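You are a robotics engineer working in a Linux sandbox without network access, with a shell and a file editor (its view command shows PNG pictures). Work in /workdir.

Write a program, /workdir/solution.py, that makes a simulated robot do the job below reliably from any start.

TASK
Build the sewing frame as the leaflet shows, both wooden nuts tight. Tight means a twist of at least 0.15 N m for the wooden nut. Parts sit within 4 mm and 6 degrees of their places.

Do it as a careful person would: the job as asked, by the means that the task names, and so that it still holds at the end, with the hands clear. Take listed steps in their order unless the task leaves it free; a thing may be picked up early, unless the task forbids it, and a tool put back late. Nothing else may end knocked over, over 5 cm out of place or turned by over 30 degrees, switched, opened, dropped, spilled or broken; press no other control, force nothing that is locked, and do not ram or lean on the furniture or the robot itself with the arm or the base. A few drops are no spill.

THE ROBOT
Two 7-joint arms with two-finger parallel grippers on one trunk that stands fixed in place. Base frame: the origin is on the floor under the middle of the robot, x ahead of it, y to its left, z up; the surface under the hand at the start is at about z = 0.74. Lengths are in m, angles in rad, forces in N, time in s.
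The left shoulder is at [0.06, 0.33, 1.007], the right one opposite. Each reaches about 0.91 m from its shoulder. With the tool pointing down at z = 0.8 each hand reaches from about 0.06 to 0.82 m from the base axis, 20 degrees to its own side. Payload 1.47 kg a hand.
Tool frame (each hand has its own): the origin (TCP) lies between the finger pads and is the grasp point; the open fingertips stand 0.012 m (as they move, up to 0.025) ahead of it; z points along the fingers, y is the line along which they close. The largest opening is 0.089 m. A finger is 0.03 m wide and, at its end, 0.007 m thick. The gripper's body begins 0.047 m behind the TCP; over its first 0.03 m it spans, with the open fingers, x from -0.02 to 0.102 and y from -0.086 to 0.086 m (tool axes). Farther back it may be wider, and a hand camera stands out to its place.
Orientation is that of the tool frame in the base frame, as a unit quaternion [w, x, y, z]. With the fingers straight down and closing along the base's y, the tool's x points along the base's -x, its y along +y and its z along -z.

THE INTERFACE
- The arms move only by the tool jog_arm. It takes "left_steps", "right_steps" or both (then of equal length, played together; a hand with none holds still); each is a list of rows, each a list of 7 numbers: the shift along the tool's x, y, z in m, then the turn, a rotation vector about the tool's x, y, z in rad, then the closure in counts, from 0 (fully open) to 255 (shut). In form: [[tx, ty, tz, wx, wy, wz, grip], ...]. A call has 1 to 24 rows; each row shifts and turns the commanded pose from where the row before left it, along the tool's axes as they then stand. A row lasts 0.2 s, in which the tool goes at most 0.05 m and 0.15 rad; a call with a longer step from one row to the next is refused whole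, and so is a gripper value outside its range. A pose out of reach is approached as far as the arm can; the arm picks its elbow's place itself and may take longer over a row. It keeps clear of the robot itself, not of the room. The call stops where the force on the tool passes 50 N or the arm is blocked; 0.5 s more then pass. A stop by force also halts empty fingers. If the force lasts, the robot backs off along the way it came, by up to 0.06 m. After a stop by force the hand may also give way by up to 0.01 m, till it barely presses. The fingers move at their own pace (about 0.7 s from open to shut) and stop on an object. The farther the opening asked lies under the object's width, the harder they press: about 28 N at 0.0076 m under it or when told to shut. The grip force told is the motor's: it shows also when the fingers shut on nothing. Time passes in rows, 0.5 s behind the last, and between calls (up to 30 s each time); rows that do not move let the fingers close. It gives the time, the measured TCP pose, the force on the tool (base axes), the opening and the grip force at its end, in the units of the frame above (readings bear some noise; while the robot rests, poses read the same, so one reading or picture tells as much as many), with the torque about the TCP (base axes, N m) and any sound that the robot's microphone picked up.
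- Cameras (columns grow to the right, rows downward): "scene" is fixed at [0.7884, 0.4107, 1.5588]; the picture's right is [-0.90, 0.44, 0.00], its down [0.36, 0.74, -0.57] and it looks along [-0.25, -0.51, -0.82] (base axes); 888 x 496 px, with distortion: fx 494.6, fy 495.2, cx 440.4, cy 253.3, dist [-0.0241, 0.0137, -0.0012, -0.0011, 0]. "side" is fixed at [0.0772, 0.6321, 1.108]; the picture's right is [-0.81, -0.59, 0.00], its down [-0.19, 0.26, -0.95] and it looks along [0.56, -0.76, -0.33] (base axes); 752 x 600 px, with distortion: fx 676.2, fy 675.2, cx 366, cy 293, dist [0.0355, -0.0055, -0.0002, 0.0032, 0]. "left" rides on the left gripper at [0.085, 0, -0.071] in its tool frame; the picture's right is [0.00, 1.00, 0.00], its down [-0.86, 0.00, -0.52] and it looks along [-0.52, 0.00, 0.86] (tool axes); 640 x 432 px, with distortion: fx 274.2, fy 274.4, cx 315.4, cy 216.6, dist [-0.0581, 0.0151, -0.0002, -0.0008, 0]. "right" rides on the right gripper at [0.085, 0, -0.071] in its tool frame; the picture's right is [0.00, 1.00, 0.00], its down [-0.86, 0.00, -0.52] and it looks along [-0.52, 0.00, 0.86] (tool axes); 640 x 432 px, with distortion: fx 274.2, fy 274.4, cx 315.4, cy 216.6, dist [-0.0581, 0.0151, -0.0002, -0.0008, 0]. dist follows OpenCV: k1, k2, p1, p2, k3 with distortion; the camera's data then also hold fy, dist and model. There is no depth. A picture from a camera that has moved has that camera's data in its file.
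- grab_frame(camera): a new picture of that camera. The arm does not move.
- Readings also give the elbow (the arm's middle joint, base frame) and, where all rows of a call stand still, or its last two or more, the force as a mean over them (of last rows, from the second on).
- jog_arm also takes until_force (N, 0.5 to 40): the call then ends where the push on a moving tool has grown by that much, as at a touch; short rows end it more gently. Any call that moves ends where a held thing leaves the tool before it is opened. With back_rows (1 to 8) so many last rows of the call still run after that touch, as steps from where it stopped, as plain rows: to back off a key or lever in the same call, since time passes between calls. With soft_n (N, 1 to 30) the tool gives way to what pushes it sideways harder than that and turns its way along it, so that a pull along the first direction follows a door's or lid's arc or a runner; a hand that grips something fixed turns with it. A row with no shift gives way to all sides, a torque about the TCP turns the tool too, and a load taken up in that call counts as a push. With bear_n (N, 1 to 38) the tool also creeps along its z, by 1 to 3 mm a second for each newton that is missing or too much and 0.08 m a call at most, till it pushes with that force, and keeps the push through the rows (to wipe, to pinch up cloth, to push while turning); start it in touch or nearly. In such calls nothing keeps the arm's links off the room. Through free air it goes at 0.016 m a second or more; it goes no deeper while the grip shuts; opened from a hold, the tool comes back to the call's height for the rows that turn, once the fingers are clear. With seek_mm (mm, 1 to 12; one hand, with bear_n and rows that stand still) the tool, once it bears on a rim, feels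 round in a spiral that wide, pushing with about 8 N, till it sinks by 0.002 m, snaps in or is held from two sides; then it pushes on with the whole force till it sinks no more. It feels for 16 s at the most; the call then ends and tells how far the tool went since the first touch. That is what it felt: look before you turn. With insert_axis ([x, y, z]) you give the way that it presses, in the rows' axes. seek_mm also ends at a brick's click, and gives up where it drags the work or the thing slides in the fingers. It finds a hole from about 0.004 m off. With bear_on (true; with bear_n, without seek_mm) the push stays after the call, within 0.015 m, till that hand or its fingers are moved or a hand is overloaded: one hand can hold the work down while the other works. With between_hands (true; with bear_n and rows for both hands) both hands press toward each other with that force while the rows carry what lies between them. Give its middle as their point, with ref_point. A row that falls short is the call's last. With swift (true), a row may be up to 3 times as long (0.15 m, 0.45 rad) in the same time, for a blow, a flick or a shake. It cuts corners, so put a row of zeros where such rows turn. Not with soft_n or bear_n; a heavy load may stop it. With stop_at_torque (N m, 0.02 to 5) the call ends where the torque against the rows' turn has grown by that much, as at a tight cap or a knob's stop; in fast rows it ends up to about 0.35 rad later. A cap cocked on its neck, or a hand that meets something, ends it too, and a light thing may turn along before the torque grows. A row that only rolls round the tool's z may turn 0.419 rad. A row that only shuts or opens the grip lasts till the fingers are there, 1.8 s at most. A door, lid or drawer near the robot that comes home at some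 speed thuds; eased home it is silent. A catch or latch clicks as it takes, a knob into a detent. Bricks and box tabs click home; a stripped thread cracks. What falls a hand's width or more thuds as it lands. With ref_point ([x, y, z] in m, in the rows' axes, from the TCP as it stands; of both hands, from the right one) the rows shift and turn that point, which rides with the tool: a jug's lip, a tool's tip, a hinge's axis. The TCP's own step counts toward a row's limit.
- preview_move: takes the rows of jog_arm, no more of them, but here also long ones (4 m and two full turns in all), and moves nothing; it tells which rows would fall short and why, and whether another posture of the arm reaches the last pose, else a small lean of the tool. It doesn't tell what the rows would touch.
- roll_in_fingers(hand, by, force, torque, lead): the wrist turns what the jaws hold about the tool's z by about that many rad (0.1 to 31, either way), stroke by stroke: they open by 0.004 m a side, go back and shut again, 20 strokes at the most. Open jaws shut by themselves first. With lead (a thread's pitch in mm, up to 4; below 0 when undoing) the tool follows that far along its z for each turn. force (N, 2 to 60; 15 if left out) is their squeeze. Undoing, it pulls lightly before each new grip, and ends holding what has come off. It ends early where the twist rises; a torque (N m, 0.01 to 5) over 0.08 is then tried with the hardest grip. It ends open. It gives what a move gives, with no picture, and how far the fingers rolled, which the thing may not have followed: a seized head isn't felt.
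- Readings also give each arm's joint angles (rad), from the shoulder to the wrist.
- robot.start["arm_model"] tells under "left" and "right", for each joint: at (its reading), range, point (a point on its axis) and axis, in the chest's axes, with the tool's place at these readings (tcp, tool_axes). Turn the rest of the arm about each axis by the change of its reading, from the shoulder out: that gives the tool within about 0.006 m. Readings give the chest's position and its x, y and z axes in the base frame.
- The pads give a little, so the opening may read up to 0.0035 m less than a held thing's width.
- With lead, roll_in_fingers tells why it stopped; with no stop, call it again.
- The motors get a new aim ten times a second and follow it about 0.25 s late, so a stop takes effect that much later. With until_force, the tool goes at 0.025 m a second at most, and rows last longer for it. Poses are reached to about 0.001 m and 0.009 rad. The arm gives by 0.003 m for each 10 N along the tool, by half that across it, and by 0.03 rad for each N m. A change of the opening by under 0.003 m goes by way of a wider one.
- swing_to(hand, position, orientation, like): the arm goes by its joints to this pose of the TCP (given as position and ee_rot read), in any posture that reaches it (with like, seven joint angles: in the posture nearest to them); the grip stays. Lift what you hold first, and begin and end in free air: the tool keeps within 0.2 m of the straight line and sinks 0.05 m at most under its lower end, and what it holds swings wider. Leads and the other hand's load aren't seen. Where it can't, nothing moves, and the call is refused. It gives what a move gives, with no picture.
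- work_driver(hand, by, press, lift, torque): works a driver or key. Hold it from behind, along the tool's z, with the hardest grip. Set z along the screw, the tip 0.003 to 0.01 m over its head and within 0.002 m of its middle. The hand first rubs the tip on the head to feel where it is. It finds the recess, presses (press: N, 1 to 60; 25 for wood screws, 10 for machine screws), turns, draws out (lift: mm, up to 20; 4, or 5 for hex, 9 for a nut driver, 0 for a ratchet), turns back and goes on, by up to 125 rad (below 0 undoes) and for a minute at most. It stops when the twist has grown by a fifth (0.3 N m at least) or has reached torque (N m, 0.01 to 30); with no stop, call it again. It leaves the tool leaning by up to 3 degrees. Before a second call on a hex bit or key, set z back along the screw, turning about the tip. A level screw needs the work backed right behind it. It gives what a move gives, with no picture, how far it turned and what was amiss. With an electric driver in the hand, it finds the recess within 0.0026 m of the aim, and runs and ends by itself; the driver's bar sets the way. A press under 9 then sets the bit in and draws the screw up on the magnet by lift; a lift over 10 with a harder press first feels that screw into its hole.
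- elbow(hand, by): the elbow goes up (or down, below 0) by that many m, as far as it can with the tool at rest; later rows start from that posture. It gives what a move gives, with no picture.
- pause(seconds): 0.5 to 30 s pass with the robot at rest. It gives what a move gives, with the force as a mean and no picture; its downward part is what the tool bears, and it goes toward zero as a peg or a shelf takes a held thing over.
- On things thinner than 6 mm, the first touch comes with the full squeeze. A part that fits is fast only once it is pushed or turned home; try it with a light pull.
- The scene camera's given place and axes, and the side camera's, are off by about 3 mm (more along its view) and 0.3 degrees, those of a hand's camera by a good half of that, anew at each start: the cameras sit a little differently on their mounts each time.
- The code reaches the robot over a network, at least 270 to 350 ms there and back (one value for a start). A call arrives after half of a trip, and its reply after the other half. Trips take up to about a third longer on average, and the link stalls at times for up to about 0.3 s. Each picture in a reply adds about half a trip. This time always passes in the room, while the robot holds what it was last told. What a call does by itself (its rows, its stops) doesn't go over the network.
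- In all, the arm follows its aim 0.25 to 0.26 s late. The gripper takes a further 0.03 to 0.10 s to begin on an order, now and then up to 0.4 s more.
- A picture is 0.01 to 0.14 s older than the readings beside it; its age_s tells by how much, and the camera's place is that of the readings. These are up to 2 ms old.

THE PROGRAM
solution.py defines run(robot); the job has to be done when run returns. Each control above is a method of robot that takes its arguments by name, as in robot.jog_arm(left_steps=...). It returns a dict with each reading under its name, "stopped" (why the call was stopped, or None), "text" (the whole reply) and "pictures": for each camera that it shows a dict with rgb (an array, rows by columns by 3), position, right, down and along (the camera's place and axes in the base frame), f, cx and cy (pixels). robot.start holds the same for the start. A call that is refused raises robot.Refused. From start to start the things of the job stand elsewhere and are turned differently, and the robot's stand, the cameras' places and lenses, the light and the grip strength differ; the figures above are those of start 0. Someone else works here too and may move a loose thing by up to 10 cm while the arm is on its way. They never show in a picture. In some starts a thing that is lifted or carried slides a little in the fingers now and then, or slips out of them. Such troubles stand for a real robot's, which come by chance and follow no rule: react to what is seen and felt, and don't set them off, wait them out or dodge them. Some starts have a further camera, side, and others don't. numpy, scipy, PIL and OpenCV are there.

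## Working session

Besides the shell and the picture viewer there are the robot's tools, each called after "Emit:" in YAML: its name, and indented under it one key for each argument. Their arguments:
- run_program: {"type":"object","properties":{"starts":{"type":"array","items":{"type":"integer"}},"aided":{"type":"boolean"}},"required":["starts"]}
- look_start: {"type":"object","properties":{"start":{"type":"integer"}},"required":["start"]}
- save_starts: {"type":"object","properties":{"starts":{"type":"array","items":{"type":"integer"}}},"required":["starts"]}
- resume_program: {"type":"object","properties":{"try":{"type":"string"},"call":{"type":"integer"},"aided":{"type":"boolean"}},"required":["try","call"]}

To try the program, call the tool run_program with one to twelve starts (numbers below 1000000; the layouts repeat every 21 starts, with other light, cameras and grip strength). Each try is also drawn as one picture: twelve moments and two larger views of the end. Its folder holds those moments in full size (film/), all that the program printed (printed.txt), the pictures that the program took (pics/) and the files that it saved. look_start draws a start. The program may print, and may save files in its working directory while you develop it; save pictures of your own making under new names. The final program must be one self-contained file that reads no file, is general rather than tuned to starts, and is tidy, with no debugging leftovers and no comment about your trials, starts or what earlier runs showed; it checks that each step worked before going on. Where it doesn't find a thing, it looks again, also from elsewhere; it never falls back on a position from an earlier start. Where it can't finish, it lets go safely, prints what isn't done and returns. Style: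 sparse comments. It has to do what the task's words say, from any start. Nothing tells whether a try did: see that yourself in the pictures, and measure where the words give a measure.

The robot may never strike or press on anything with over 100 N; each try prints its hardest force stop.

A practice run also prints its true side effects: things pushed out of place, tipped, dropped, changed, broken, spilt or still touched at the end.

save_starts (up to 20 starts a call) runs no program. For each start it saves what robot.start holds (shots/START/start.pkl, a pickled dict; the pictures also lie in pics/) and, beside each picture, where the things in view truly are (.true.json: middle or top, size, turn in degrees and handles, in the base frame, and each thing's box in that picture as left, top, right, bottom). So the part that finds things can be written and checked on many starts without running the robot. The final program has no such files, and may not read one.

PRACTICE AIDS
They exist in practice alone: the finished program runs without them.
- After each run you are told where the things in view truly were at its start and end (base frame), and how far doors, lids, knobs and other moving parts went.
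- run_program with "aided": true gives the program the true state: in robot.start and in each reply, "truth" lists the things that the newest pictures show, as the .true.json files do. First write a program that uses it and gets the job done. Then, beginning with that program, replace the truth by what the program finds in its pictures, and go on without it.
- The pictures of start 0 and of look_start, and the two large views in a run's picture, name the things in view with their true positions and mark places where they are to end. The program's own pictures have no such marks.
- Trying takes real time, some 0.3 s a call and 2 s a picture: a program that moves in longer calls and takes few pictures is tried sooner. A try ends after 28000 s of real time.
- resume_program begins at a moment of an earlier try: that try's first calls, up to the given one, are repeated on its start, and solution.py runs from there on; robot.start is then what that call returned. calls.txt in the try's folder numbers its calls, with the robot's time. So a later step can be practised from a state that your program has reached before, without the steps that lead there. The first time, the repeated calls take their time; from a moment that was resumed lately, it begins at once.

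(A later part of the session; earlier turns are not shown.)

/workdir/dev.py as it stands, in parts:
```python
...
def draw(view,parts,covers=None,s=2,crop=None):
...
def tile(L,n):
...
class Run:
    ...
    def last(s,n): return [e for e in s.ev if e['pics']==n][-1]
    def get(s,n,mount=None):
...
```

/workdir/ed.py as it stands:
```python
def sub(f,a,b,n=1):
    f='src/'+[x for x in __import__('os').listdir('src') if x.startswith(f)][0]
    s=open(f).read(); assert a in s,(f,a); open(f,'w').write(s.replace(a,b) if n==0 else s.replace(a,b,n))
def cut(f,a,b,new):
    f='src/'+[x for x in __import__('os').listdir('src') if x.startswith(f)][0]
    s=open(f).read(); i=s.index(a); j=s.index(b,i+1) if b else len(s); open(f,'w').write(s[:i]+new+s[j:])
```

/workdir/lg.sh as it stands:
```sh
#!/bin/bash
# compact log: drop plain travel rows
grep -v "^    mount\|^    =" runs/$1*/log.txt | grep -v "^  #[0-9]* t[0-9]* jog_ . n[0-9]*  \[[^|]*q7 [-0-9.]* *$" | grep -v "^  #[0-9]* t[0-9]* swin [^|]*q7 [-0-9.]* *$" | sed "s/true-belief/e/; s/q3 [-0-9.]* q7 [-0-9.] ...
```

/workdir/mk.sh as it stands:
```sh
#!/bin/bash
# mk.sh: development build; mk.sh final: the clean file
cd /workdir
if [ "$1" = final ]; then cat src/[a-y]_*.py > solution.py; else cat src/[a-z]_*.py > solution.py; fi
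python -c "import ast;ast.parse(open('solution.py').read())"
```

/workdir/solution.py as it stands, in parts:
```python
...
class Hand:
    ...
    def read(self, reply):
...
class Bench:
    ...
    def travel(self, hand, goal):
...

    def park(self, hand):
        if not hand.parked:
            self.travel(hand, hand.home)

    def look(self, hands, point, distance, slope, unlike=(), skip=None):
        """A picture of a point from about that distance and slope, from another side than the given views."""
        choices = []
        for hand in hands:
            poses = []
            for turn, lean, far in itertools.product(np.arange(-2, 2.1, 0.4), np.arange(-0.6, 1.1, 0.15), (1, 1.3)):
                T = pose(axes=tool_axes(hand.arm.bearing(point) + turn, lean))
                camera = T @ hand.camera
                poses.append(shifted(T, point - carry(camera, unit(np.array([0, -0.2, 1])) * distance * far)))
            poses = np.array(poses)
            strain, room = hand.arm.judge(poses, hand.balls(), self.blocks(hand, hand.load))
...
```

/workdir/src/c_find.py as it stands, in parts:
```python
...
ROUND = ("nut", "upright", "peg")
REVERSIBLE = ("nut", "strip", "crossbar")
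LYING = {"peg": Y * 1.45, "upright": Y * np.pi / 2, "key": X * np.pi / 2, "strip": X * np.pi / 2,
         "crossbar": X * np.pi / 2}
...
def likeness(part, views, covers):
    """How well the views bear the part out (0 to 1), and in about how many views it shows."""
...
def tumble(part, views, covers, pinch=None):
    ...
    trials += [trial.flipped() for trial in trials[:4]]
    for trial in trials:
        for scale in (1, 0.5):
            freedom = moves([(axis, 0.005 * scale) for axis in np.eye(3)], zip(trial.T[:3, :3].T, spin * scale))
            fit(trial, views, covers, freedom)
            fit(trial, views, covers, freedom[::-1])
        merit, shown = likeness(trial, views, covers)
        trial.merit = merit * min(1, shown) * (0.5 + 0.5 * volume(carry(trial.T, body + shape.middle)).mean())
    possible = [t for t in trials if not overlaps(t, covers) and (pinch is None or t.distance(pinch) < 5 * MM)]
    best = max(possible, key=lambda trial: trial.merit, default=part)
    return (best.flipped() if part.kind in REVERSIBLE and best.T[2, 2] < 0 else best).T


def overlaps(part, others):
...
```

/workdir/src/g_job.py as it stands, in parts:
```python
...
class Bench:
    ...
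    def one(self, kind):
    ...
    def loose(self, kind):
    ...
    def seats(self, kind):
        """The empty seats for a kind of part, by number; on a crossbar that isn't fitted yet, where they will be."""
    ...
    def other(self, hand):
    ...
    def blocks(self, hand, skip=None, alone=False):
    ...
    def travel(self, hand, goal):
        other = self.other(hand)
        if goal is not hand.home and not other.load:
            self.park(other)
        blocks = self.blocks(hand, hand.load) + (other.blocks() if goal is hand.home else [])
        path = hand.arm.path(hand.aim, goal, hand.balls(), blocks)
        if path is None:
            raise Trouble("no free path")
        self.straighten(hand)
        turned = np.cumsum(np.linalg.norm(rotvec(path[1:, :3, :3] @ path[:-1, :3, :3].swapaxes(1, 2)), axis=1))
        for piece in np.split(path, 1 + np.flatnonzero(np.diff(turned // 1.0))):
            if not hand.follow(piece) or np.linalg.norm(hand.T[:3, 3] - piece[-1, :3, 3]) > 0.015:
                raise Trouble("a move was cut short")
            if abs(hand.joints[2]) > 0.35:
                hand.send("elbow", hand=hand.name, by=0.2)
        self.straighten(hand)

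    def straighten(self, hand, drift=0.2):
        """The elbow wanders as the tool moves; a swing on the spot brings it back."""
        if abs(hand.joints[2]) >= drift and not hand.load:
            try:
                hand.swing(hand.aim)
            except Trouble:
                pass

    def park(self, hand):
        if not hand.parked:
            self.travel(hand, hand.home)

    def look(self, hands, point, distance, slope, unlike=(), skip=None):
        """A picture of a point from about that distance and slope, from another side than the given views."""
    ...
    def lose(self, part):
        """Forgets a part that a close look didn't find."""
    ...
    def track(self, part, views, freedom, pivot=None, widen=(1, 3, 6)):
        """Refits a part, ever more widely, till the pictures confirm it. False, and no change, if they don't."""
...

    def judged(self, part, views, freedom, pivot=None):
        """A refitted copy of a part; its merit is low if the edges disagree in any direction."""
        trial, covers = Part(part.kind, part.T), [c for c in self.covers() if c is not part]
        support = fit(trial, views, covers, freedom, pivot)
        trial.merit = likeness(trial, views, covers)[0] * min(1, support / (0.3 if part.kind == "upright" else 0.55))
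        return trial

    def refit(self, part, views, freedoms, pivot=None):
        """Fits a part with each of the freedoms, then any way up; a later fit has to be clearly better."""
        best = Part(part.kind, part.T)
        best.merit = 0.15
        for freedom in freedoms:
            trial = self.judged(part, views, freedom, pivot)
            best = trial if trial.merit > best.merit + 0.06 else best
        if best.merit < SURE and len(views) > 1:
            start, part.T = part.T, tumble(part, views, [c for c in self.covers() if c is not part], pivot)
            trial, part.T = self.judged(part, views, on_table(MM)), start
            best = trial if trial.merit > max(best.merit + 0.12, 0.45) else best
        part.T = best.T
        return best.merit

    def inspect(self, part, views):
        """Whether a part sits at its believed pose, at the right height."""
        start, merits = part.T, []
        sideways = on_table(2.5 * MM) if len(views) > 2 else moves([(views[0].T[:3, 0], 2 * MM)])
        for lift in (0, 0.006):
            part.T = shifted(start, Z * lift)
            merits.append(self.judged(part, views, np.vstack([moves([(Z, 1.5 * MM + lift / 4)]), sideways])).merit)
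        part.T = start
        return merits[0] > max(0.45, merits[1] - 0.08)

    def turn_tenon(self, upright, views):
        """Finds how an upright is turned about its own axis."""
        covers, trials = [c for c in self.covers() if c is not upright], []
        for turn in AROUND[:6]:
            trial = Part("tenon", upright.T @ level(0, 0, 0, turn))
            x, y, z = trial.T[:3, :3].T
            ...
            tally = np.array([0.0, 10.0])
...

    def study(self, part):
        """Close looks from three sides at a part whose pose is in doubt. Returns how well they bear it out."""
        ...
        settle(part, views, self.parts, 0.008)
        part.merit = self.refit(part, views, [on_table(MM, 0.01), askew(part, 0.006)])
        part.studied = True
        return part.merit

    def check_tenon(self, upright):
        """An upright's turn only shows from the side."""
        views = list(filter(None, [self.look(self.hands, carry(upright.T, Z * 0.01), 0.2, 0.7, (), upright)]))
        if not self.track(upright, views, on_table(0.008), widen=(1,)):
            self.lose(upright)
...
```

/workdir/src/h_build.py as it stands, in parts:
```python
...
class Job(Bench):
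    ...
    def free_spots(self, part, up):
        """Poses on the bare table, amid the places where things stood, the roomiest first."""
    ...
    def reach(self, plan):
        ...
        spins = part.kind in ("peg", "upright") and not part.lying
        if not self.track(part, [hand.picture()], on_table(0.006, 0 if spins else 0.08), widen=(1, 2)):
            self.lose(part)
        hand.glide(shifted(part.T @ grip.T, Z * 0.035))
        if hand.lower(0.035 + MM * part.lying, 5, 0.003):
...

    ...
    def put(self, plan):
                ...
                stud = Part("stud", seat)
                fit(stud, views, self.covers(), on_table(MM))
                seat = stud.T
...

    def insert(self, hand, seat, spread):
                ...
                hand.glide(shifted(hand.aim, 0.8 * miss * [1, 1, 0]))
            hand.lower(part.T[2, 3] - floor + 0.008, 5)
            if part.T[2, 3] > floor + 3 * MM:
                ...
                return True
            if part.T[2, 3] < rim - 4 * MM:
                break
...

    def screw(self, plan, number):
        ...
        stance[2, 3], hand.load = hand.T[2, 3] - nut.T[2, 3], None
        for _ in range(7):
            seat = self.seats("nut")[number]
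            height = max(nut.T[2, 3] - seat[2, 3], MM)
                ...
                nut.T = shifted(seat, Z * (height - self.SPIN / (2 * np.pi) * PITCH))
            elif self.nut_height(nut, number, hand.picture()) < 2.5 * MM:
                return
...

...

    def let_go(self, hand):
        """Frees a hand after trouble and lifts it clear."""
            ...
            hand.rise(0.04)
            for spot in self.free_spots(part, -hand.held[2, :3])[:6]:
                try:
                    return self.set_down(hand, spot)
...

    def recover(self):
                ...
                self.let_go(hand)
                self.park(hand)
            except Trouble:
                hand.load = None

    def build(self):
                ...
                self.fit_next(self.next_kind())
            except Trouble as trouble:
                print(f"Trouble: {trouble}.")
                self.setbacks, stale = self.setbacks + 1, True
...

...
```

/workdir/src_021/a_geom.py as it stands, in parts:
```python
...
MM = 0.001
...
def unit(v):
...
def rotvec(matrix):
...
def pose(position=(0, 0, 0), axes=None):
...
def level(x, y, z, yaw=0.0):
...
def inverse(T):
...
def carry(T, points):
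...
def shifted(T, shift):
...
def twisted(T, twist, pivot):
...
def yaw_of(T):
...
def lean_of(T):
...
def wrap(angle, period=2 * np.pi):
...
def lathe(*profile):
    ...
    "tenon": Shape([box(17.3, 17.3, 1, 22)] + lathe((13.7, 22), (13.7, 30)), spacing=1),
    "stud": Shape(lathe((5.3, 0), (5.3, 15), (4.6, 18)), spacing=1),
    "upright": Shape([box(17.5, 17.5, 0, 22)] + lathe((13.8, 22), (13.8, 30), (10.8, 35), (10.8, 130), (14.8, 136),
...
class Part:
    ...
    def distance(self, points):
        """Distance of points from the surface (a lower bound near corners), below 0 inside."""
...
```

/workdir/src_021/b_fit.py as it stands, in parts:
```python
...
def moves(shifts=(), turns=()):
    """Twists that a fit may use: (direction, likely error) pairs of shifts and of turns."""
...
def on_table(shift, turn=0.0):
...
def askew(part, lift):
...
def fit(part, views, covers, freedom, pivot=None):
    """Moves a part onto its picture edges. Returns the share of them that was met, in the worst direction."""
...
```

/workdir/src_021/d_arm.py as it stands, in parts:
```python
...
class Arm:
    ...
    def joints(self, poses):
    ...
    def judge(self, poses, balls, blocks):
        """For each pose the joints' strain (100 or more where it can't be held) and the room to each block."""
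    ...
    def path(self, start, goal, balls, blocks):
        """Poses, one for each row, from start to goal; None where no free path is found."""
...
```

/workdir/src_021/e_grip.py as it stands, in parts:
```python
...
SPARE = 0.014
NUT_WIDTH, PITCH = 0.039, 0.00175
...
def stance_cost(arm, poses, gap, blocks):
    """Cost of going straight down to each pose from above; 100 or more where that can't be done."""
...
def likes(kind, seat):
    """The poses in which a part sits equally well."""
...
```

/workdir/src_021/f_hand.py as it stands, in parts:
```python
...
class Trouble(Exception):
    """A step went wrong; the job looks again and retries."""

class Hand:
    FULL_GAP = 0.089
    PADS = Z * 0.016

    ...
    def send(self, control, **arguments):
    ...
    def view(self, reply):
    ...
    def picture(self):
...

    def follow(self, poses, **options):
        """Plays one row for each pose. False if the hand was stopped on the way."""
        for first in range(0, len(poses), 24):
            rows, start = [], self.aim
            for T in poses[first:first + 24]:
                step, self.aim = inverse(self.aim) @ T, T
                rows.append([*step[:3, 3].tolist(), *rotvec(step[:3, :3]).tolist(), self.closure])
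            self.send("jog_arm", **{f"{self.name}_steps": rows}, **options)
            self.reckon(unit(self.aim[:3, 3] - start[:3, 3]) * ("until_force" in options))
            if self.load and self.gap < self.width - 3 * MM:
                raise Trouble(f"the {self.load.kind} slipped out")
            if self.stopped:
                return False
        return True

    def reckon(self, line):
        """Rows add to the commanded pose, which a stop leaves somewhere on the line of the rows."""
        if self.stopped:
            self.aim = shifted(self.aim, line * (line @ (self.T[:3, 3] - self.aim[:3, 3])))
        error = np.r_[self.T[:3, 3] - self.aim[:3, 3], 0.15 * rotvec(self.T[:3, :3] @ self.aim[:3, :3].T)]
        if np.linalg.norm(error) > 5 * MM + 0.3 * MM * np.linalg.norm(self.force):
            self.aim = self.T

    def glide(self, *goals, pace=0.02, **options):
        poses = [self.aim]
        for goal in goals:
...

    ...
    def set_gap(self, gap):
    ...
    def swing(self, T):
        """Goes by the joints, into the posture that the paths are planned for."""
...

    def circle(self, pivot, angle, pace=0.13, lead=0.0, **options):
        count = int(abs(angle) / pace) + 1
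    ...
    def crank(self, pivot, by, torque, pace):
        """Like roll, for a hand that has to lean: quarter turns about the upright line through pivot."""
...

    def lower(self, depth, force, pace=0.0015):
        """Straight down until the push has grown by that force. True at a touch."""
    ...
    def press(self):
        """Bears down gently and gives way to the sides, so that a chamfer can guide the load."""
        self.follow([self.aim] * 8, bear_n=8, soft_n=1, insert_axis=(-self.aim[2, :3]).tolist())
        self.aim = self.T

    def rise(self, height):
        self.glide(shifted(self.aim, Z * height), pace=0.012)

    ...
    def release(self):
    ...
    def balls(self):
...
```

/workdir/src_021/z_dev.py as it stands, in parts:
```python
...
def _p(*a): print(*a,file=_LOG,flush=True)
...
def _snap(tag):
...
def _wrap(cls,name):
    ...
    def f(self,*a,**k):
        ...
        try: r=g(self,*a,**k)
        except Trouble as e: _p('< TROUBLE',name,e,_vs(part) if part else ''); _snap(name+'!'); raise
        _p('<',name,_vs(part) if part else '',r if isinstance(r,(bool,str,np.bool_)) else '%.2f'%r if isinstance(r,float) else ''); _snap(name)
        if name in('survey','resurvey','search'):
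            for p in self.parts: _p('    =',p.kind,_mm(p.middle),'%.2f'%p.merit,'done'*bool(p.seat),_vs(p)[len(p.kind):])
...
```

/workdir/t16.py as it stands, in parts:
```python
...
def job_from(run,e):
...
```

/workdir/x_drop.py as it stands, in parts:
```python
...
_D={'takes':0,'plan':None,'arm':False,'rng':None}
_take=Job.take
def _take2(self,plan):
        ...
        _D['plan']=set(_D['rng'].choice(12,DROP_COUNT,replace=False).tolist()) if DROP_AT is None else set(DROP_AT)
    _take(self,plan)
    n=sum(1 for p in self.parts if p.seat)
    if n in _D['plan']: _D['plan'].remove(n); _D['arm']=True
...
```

```bash
cd /workdir && rm -rf src_022 && cp -r src src_022 && cat > e23.py <<'E'
from ed import *
# hand
cut('f_','    def follow(self','    def glide(','''    def follow(self, poses, **options):
        """Plays one row for each pose. False if the hand was stopped on the way or fell short."""
        for first in range(0, len(poses), 24):
            rows, start = [], self.aim
            for T in poses[first:first + 24]:
                step, self.aim = inverse(self.aim) @ T, T
                rows.append([*step[:3, 3].tolist(), *rotvec(step[:3, :3]).tolist(), self.closure])
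            self.send("jog_arm", **{f"{self.name}_steps": rows}, **options)
            short = np.linalg.norm(self.T[:3, 3] - self.aim[:3, 3]) > 0.015
            self.reckon(unit(self.aim[:3, 3] - start[:3, 3]) * ("until_force" in options))
            if self.load and self.gap < self.width - 3 * MM:
                raise Trouble(f"the {self.load.kind} slipped out")
            if self.stopped or short:
                return False
        return True

    def reckon(self, line):
        """Rows add to the commanded pose, which a stop leaves somewhere on the line of the rows."""
        if self.stopped:
            self.aim = shifted(self.aim, line * (line @ (self.T[:3, 3] - self.aim[:3, 3])))
        error = np.r_[self.T[:3, 3] - self.aim[:3, 3], 0.15 * rotvec(self.T[:3, :3] @ self.aim[:3, :3].T)]
        if np.linalg.norm(error) > 5 * MM + 0.3 * MM * np.linalg.norm(self.force):
            self.aim = self.T

''')
cut('f_','    def circle(self','    def lower(','''    def crank(self, foot, height, by, torque):
        """Like roll, for a hand that has to lean: strokes about the axis of a nut at some height over its foot."""
        stance, stroke = shifted(self.aim, -Z * height), np.copysign(np.pi / 4, by)

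        def turned():
            return wrap(yaw_of(self.T) - yaw_of(stance))

        def arc(end, pace, **options):
            angles = np.linspace(turned(), end, 2 + int(abs(end - turned()) / pace))[1:]
            return self.follow([twisted(stance, np.r_[Z * height, Z * a], foot) for a in angles], **options)

        start, end, stops = 0.0, -stroke / 2, 0
        for _ in range(round(by / stroke) + 1):
            self.set_gap(NUT_WIDTH + SPARE)
            self.aim = self.T
            arc(start, 0.13)
            self.set_gap(0)
            if self.gap < 0.03:
                raise Trouble("the fingers lost the nut")
            arc(end, 0.066 if height > 0.004 else 0.033, stop_at_torque=0.85 * torque)
            stops = (stops + 1) * ("torque grew" in self.text)
            if stops == 2:
                break
            start, end = (turned(), turned() - stroke / 3) if stops else (stroke / 2, -stroke / 2)
            height = max(height - PITCH * stroke / (2 * np.pi), 0.5 * MM)
        self.release()
        self.aim = self.T
        arc(0.0, 0.13)
        return stops == 2

''')
sub('f_','''insert_axis=(-self.aim[2, :3]).tolist())
        self.aim = self.T
''','''insert_axis=(-self.aim[2, :3]).tolist())
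        self.aim = self.T
        if self.force[2] > 2:
            self.lower(0.005, 1)  # the stop sets the commanded pose back to the measured one
''')
# bench
cut('g_','        self.straighten(hand)\n        turned','    def park(','''        self.straighten(hand)
        wander = np.cumsum(np.abs(np.diff(hand.arm.joints(path)[0][:, [0, 6]], axis=0)) @ [1, 0.45])
        for piece in np.split(path, 1 + np.flatnonzero(np.diff(wander // 0.5))):
            if not hand.follow(piece):
                raise Trouble("a move was cut short")
            self.straighten(hand)

    @staticmethod
    def straighten(hand, drift=0.2):
        """The elbow wanders as the tool moves; a swing on the spot brings it back."""
        try:
            if hand.load and abs(hand.joints[2]) > 0.45:
                hand.send("elbow", hand=hand.name, by=0.2)
            elif not hand.load and abs(hand.joints[2]) > drift:
                hand.swing(hand.aim)
        except Trouble:
            pass

''')
cut('g_','    def judged(self','    def refit(','''    def judged(self, part, views, freedom, pivot=None, shift=0):
        """A refitted copy of a part; its merit is low if the edges disagree in any direction."""
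        trial, covers = Part(part.kind, shifted(part.T, shift)), [c for c in self.covers() if c is not part]
        support = fit(trial, views, covers, freedom, pivot)
        trial.merit = likeness(trial, views, covers)[0] * min(1, support / (0.3 if part.kind == "upright" else 0.55))
        return trial

''')
cut('g_','        start, merits = part.T, []','    def turn_tenon','''        sideways = on_table(2.5 * MM) if len(views) > 2 else moves([(views[0].T[:3, 0], 2 * MM)])
        seated, raised = (self.judged(part, views, np.vstack([moves([(Z, 1.5 * MM + lift / 4)]), sideways]), None, Z * lift)
                          for lift in (0, 0.006))
        if raised.merit > seated.merit + 0.08:
            return raised.merit > 0.45 and abs(raised.T[2, 3] - part.T[2, 3]) < 2.5 * MM
        return seated.merit > 0.45

''')
sub('g_','''askew(part, 0.006)])
        part.studied''','''askew(part, 0.006)])
        if part.kind in LONG and part.merit < 0.75:
            shifts = np.arange(-0.12, 0.121, 0.02)[:, None] * part.T[:3, 0]
            best = max((self.judged(part, views, on_table(0.011, 0.02), None, s) for s in shifts), key=lambda t: t.merit)
            if best.merit > part.merit + 0.06:
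                part.T = best.T
                part.merit = self.refit(part, views, [on_table(MM, 0.01), askew(part, 0.006)])
        part.studied''')
cut('g_','        views = list(filter(None, [self.look(self.hands, carry(upright',None,'''        view = self.look(self.hands, carry(upright.T, Z * 0.01), 0.2, 0.7, (), upright)
        if view:
            if not self.track(upright, [view], on_table(0.008), widen=(1,)):
                self.lose(upright)
            self.turn_tenon(upright, [view])
''')
sub('c_','REVERSIBLE = ("nut", "strip", "crossbar")\n','LONG = ("strip", "crossbar")\nREVERSIBLE = ("nut", *LONG)\n')
sub('c_','''    possible = [t for t in trials if not overlaps(t, covers) and (pinch is None or t.distance(pinch) < 5 * MM)]
    best = max(possible, key=lambda trial: trial.merit, default=part)
''','''    if pinch is not None:
        held_at = carry(inverse(part.T), pinch)
        trials = [t for t in trials if t.distance(pinch) < 5 * MM and np.linalg.norm(carry(t.T, held_at) - pinch) < 0.025]
    best = max((t for t in trials if not overlaps(t, covers)), key=lambda trial: trial.merit, default=part)
''')
sub('a_','lathe((5.3, 0), (5.3, 15)','lathe((5.3, -10), (5.3, 15)')
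# job
sub('h_','''        if not self.track(part, [hand.picture()], on_table(0.006, 0 if spins else 0.08), widen=(1, 2)):
            self.lose(part)
''','''        views = [hand.picture()]
        if not self.track(part, views, on_table(0.006, 0 if spins else 0.08), widen=(1, 2)):
            self.lose(part)
        if part.kind in LONG and not self.setbacks and self.judged(part, views, on_table(MM)).merit < 0.5:
            raise Trouble(f"the {part.kind} may have been moved")
''')
sub('h_','fit(stud, views, self.covers(), on_table(MM))','fit(stud, views, [part, base], moves([(view.T[:3, 0], MM) for view in views]))')
cut('h_','            hand.lower(part.T[2, 3] - floor + 0.008, 5)','            if part.T[2, 3] < rim - 4','''            touched = hand.lower(part.T[2, 3] - floor + 0.008, 5)
            if part.T[2, 3] > floor + 3 * MM:
                hand.press()
                if floor + 3 * MM < part.T[2, 3] < rim - 2 * MM:
                    touched = hand.lower(part.T[2, 3] - floor + 0.008, 5)
            if part.T[2, 3] < floor + 3 * MM:
                return touched
''')
cut('h_','        for _ in range(7):\n            seat = self.seats("nut")','            elif self.nut_height','''        seat = self.seats("nut")[number][:3, 3]
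        foot = seat + (nut.T[:3, 3] - seat) * [0.5, 0.5, 0]
        for _ in range(7):
            height = max(nut.T[2, 3] - foot[2], MM)
            hand.glide(level(*foot + Z * height, yaw_of(hand.aim)) @ stance)
            turn = hand.roll if stance[2, 2] < -0.995 else functools.partial(hand.crank, foot, height)
            if not turn(self.SPIN, self.TORQUE):
                nut.T = pose(foot + Z * (height - self.SPIN / (2 * np.pi) * PITCH))
''')
sub('h_','''            for spot in self.free_spots(part, -hand.held[2, :3])[:6]:
''','''            for spot in self.drop_spots(hand)[:4]:
''')
sub('h_','''    def let_go(self''','''    def drop_spots(self, hand):
        """Free spots for the load as it is held, the easiest first."""
        part = hand.load
        spots = self.free_spots(part, -hand.held[2, :3])
        spots = np.reshape([likes(part.kind, T) if lean_of(T) < 0.1 else [T] for T in spots], (-1, 4, 4))
        if not len(spots):
            return spots
        costs = stance_cost(hand.arm, spots @ inverse(hand.held), hand.gap + SPARE, self.blocks(hand, part))
        return spots[np.argsort(costs)[:(costs < 100).sum()]]

    def let_go(self''')
sub('h_','''            except Trouble as trouble:
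                print(f"Trouble''','''            except MISHAPS as trouble:
                print(f"Trouble''')
sub('h_','''                self.park(hand)
            except Trouble:
                hand.load = None''','''                self.park(hand)
            except MISHAPS:
                hand.load = None''')
sub('f_','''

class Hand:''','''

MISHAPS = Trouble, ArithmeticError, LookupError, ValueError


class Hand:''')
sub('z_','''_snap(name+'!'); raise
''','''_snap(name+'!'); raise
        except Exception: _p('< EXCEPTION',name,traceback.format_exc()); print('EXC',name); _snap(name+'!'); raise
''')
E
python e23.py && ./mk.sh && echo ok && grep -n "pic4[0-2] \|^> study\|^< study" runs/022_start19/log.txt | head -20
```

```text
ok
352:> study crossbar[736.3 -210.2 778.0] 
354:  #195 pic40 right
357:  #198 pic41 right
364:  #205 pic42 right
368:< study crossbar true-belief [-7.1 56.1 0.0] yaw -0.2 tilt 180/0.0 0.24
420:> study crossbar[441.8 217.4 757.2] 
438:< study crossbar true-belief [288.8 -379.6 19.4] yaw 8.0 tilt 180/90.0 0.15
539:> study crossbar[736.2 -210.1 778.0] 
559:< study crossbar true-belief [-7.3 54.9 0.0] yaw -0.3 tilt 180/0.0 0.28
661:> study crossbar[747.5 -64.0 768.8] 
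679:< study crossbar true-belief [-20.0 -95.5 23.2] yaw 8.2 tilt 180/90.0 0.15
727:> study crossbar[736.0 -210.3 778.0] 
743:< study crossbar true-belief [-7.3 55.4 0.0] yaw 0.1 tilt 180/0.0 0.21
795:> study crossbar[736.4 -210.5 778.0] 
811:< study crossbar true-belief [-7.7 55.6 0.0] yaw 0.2 tilt 180/0.0 0.29
895:> study crossbar[670.0 -61.5 934.0] 
912:< study crossbar true-belief [60.3 -94.2 -156.0] yaw 9.1 tilt 180/0.0 0.15
913:> study crossbar[742.0 -121.6 785.0] 
932:< study crossbar true-belief [-17.9 -31.6 -12.1] yaw 12.2 tilt 180/90.0 0.15
933:> study crossbar[451.0 -250.6 755.0] 
```

```bash
cd /workdir && export OMP_NUM_THREADS=1 OPENBLAS_NUM_THREADS=1 && cat > t20.py <<'E'
from t16 import *
J,r=job_from('022_start19',lambda r:[e for e in r.pics if e['pics']==40][0])
V=[r.get(n)[0] for n in(40,41,42)]; it=iter(V); J.look=lambda *a:next(it)
c=J.one('crossbar'); t=time.time(); m=J.study(c); tr=[t for t in r.last(42)['truth'] if t['name']=='crossbar'][0]
print(m,(tr['centre']-c.middle)*1000,np.degrees(lean_of(c.T)),time.time()-t)
cv2.imwrite('v/a.png',tile([draw(v,[c],J.parts,1) for v in V],3)[::1,::1])
# look for check_tenon in layout 15
J,r=job_from('022_start15',lambda r:r.ev[-1])
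for u in J.loose('upright'):
    J.travel=lambda h,T:print('travel',h.name,T[:3,3].round(3),h.arm.path(h.aim,T,h.balls(),J.blocks(h)) is not None)
    for h in J.hands: h.picture=lambda:'view'
    print(u.middle,J.look(J.hands,carry(u.T,Z*0.01),0.2,0.7,(),u))
E
python t20.py; ./lg.sh 022_start15 | tail -32
```

```text
0.5523181499283483 [1.05997633 0.02980069 0.        ] 2.091309789151873e-06 6.706597328186035
travel right [ 0.388 -0.213  0.865] True
[ 0.38590773 -0.16187389  0.836     ] view
travel left [0.277 0.228 0.856] True
[0.24677581 0.18661609 0.828     ] view
    self.fit_next(self.next_kind())
    ~~~~~~~~~~~~~^^^^^^^^^^^^^^^^^^
  File "solution.py", line 1736, in fit_next
    self.check_tenon(part)
    ~~~~~~~~~~~~~~~~^^^^^^
  File "solution.py", line 1876, in f
    try: r=g(self,*a,**k)
           ~^^^^^^^^^^^^^
  File "solution.py", line 1439, in check_tenon
    if not self.track(upright, views, on_table(0.008), widen=(1,)):
           ~~~~~~~~~~^^^^^^^^^^^^^^^^^^^^^^^^^^^^^^^^^^^^^^^^^^^^^
  File "solution.py", line 1369, in track
    support = fit(trial, views, covers, freedom * scale, pivot)
  File "solution.py", line 1888, in fit
    T=part.T.copy(); m=part.middle; r=_fit(part,views,*a,**k)
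                                      ~~~~^^^^^^^^^^^^^^^^^^^
  File "solution.py", line 405, in fit
    snap(part, views, covers, freedom, pivot)
    ~~~~^^^^^^^^^^^^^^^^^^^^^^^^^^^^^^^^^^^^^
  File "solution.py", line 386, in snap
    steps = np.clip(np.ceil(np.max(reaches, 0) / 1.2), 1, 14 if len(freedom) > 2 else 40).astype(int)
                            ~~~~~~^^^^^^^^^^^^
    return _wrapreduction(a, np.maximum, 'max', axis, None, out,
                          keepdims=keepdims, initial=initial, where=where)
    return ufunc.reduce(obj, axis, dtype, out, **passkwargs)
           ~~~~~~~~~~~~^^^^^^^^^^^^^^^^^^^^^^^^^^^^^^^^^^^^^
ValueError: zero-size array to reduction operation maximum which has no identity

VERDICT BAD worst 399.8 [('upright', 188, 0), ('crossbar', 184, 0), ('nut', 219, 0), ('nut', 400, 0), ('peg', 212, 0), ('peg', 191, 0), ('peg', 184, 0)]
cpu 21.365742615000002 pics 24
```

```bash
cd /workdir && grep -v "^    =" runs/022_start15/log.txt | grep -B22 -m1 "^Traceback" | cut -c1-220
```

```text
  #125 t238 elbo l n0 {'by': 0.2} [267.8 -180.7 967.4] F[0.6, -0.5, -0.2] M[0.03, 0.01, -0.01] w27.9 q3 0.46 q7 -1.2 
  #126 t239 swin l n0  [266.5 -180.8 966.8] F[0.2, -0.1, -0.3] M[0.03, 0.01, -0.01] w27.9 q3 0.01 q7 -1.3 
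  #127 pic22 left
    fit 0.48 l0.58 v1 moved [0.1 -0.5 0.1] [0. 0. 0.] bed true-belief [0.4 -0.1 -0.1] yaw 0.3 tilt 0/0.0
    fit 0.26 l0.36 v2 moved [1.5 1.4 -3.7] [ 2.  -0.8  0. ] upright true-belief [0.3 -0.9 -17.4] yaw 0.1 tilt 1/2.0
    fit 0.25 l0.33 v2 moved [1.3 1.1 -3.4] [ 2.6 -1.2  0. ] upright true-belief [0.5 -0.6 -17.6] yaw 0.1 tilt 1/2.7
    fit 0.55 l0.72 v2 moved [1.4 1.2 -19.8] [ 0.5 -0.7  0. ] upright true-belief [0.4 -0.8 -1.3] yaw 0.1 tilt 1/0.8
> insert upright[387.6 -161.2 873.3] 
  #128 t242 jog_ r n1  [386.7 -162.8 982.0] F[0.3, 0.6, -0.2] M[0.02, 0.01, 0.02] w11.0 q3 -0.09 q7 -0.8 
  #129 t244 jog_ r n7 {'until_force': 5} [385.6 -162.4 962.8] F[1.0, 0.5, -0.1] M[-0.02, 0.01, 0.0] w11.0 q3 -0.09 q7 -0.8 
  #130 t249 jog_ r n23 {'until_force': 5} [386.1 -163.3 938.1] F[0.4, -0.5, -0.3] M[0.01, -0.03, 0.01] w11.0 q3 -0.09 q7 -0.8 stopped in row 20 (right hand): the force on the tool changed by as much as was asked; the com
< insert upright true-belief [-1.1 -0.5 -0.9] yaw 0.1 tilt 0/0.3 True
< put upright true-belief [-1.1 -0.5 -0.9] yaw 0.1 tilt 0/0.3 
  #131 t250 jog_ r n1  [386.1 -163.3 938.1] F[0.5, 0.3, -0.8] M[0.0, 0.01, -0.02] w25.1 q3 -0.09 q7 -0.8 
  #132 t252 jog_ r n5  [384.9 -162.8 989.1] F[0.7, 0.0, -0.6] M[-0.01, -0.02, 0.0] w25.1 q3 -0.08 q7 -0.8 
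  #133 pic23 left
  #134 pic24 right
> inspect upright[385.9 -161.9 836.0] 
    fit 0.67 l0.75 v2 moved [0.1 -0.6 0.4] [0. 0. 0.] upright true-belief [-0.0 -0.5 -0.4] yaw 0.3 tilt 0/0.0
    fit 0.66 l0.74 v2 moved [0.1 -0.6 -5.1] [0. 0. 0.] upright true-belief [0.0 -0.6 -0.9] yaw 0.3 tilt 0/0.0
< inspect upright true-belief [0.1 -1.1 0.0] yaw 0.3 tilt 0/0.0 True
> check_tenon upright[246.8 186.6 828.0] 
Traceback (most recent call last):
```

```bash
cd /workdir && export OMP_NUM_THREADS=1 OPENBLAS_NUM_THREADS=1 && cat > t20.py <<'E'
from t16 import *
J,r=job_from('022_start15',lambda r:[e for e in r.ev if e['tag']=='inspect'][-1])
e=[e for e in r.ev if e['tag']=='inspect'][-1]
for h in J.hands:
    H=e['hands'][h.name]; h.T=h.aim=H['T']; h.gap=H['gap']; h.closure=H['closure']; h.joints=h.arm.joints(h.T[None])[0][0]; print(h.name,h.T[:3,3].round(3),h.joints.round(2))
for h in J.hands:
    o=J.other(h)
    for name,B in(('with other',J.blocks(h)+o.blocks()),('alone',J.blocks(h))):
        s,room=h.arm.judge(np.array([h.T,h.home]),h.balls(),B)
        print(h.name,name,[h.arm.path(h.aim,h.home,h.balls(),B) is not None for _ in range(3)],s.round(1),room.min(1).round(3),room.argmin(1),len(B))
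E
python t20.py
```

```text
left [ 0.267 -0.181  0.967] [ 1.41  0.26  0.    1.8  -0.66  1.17 -1.28]
right [ 0.384 -0.163  0.989] [ 0.48 -0.36  0.    2.33 -0.01  1.18 -0.8 ]
left with other [True, True, True] [0. 0.] [0.017 0.035] [36  2] 42
left alone [True, True, True] [0. 0.] [0.035 0.035] [2 2] 31
right with other [False, False, False] [0. 0.] [-0.017 -0.01 ] [40 40] 42
right alone [True, True, True] [0. 0.] [0.035 0.035] [2 2] 31
```

```bash
cd /workdir && export OMP_NUM_THREADS=1 OPENBLAS_NUM_THREADS=1 && python - <<'E'
from ed import *
cut('g_','    def park(self','    def look(','''    def park(self, hand):
        """Sends a hand home, after the other one if that is in its way."""
        if hand.parked:
            return
        try:
            self.travel(hand, hand.home)
        except Trouble:
            other = self.other(hand)
            if other.parked:
                raise
            self.travel(other, other.home)
            self.travel(hand, hand.home)

''')
E
cat > mkd.sh <<'E'
#!/bin/bash
# mkd.sh COUNT AT starts... : dev build with forced drops on these (saved) starts; none = all
cd /workdir; ./mk.sh; c=$1; at=$2; shift 2
python - "$c" "$at" "$@" >> solution.py <<'P'
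import sys,pickle
keys=[tuple(pickle.load(open(f'shots/{s}/start.pkl','rb'))['left_position']) for s in sys.argv[3:]]
print(f'\nDROP_COUNT={sys.argv[1]}; DROP_AT={sys.argv[2]}; DROP_KEYS={keys}')
print(open('x_drop.py').read())
P
E
chmod +x mkd.sh
python - <<'E'
s=open('/workdir/x_drop.py').read()
s=s.replace("    _take(self,plan)\n","        if DROP_KEYS and not any(np.abs(np.subtract(k,self.hands[0].robot.start['left_position'])).max()<3e-4 for k in DROP_KEYS): _D['plan']=set()\n        _p('DROPS',_D['plan'])\n    _take(self,plan)\n")
open('/workdir/x_drop.py','w').write(s)
E
./mkd.sh 3 None 21 22 23 25 27 29 && grep -n "^DROP_COUNT" solution.py && python -c "
import pickle
for s in (3,12,11,15,17,19): print(pickle.load(open(f'shots/{s}/start.pkl','rb'))['left_position'])" && python -c "import solution" && rm -f log.txt
```

```text
1978:DROP_COUNT=3; DROP_AT=None; DROP_KEYS=[(0.3771, 0.1047, 1.0741), (0.4608, 0.042, 1.0193), (0.4555, 0.0823, 1.0136), (0.4577, 0.0693, 1.006), (0.4488, 0.1121, 1.0287), (0.4606, 0.0464, 1.0034)]
[0.3847, 0.0733, 1.0849]
[0.3792, 0.0983, 1.0743]
[0.4405, 0.1415, 1.0342]
[0.4584, 0.0649, 1.0079]
[0.4443, 0.1295, 1.0413]
[0.434, 0.1611, 1.0329]
```

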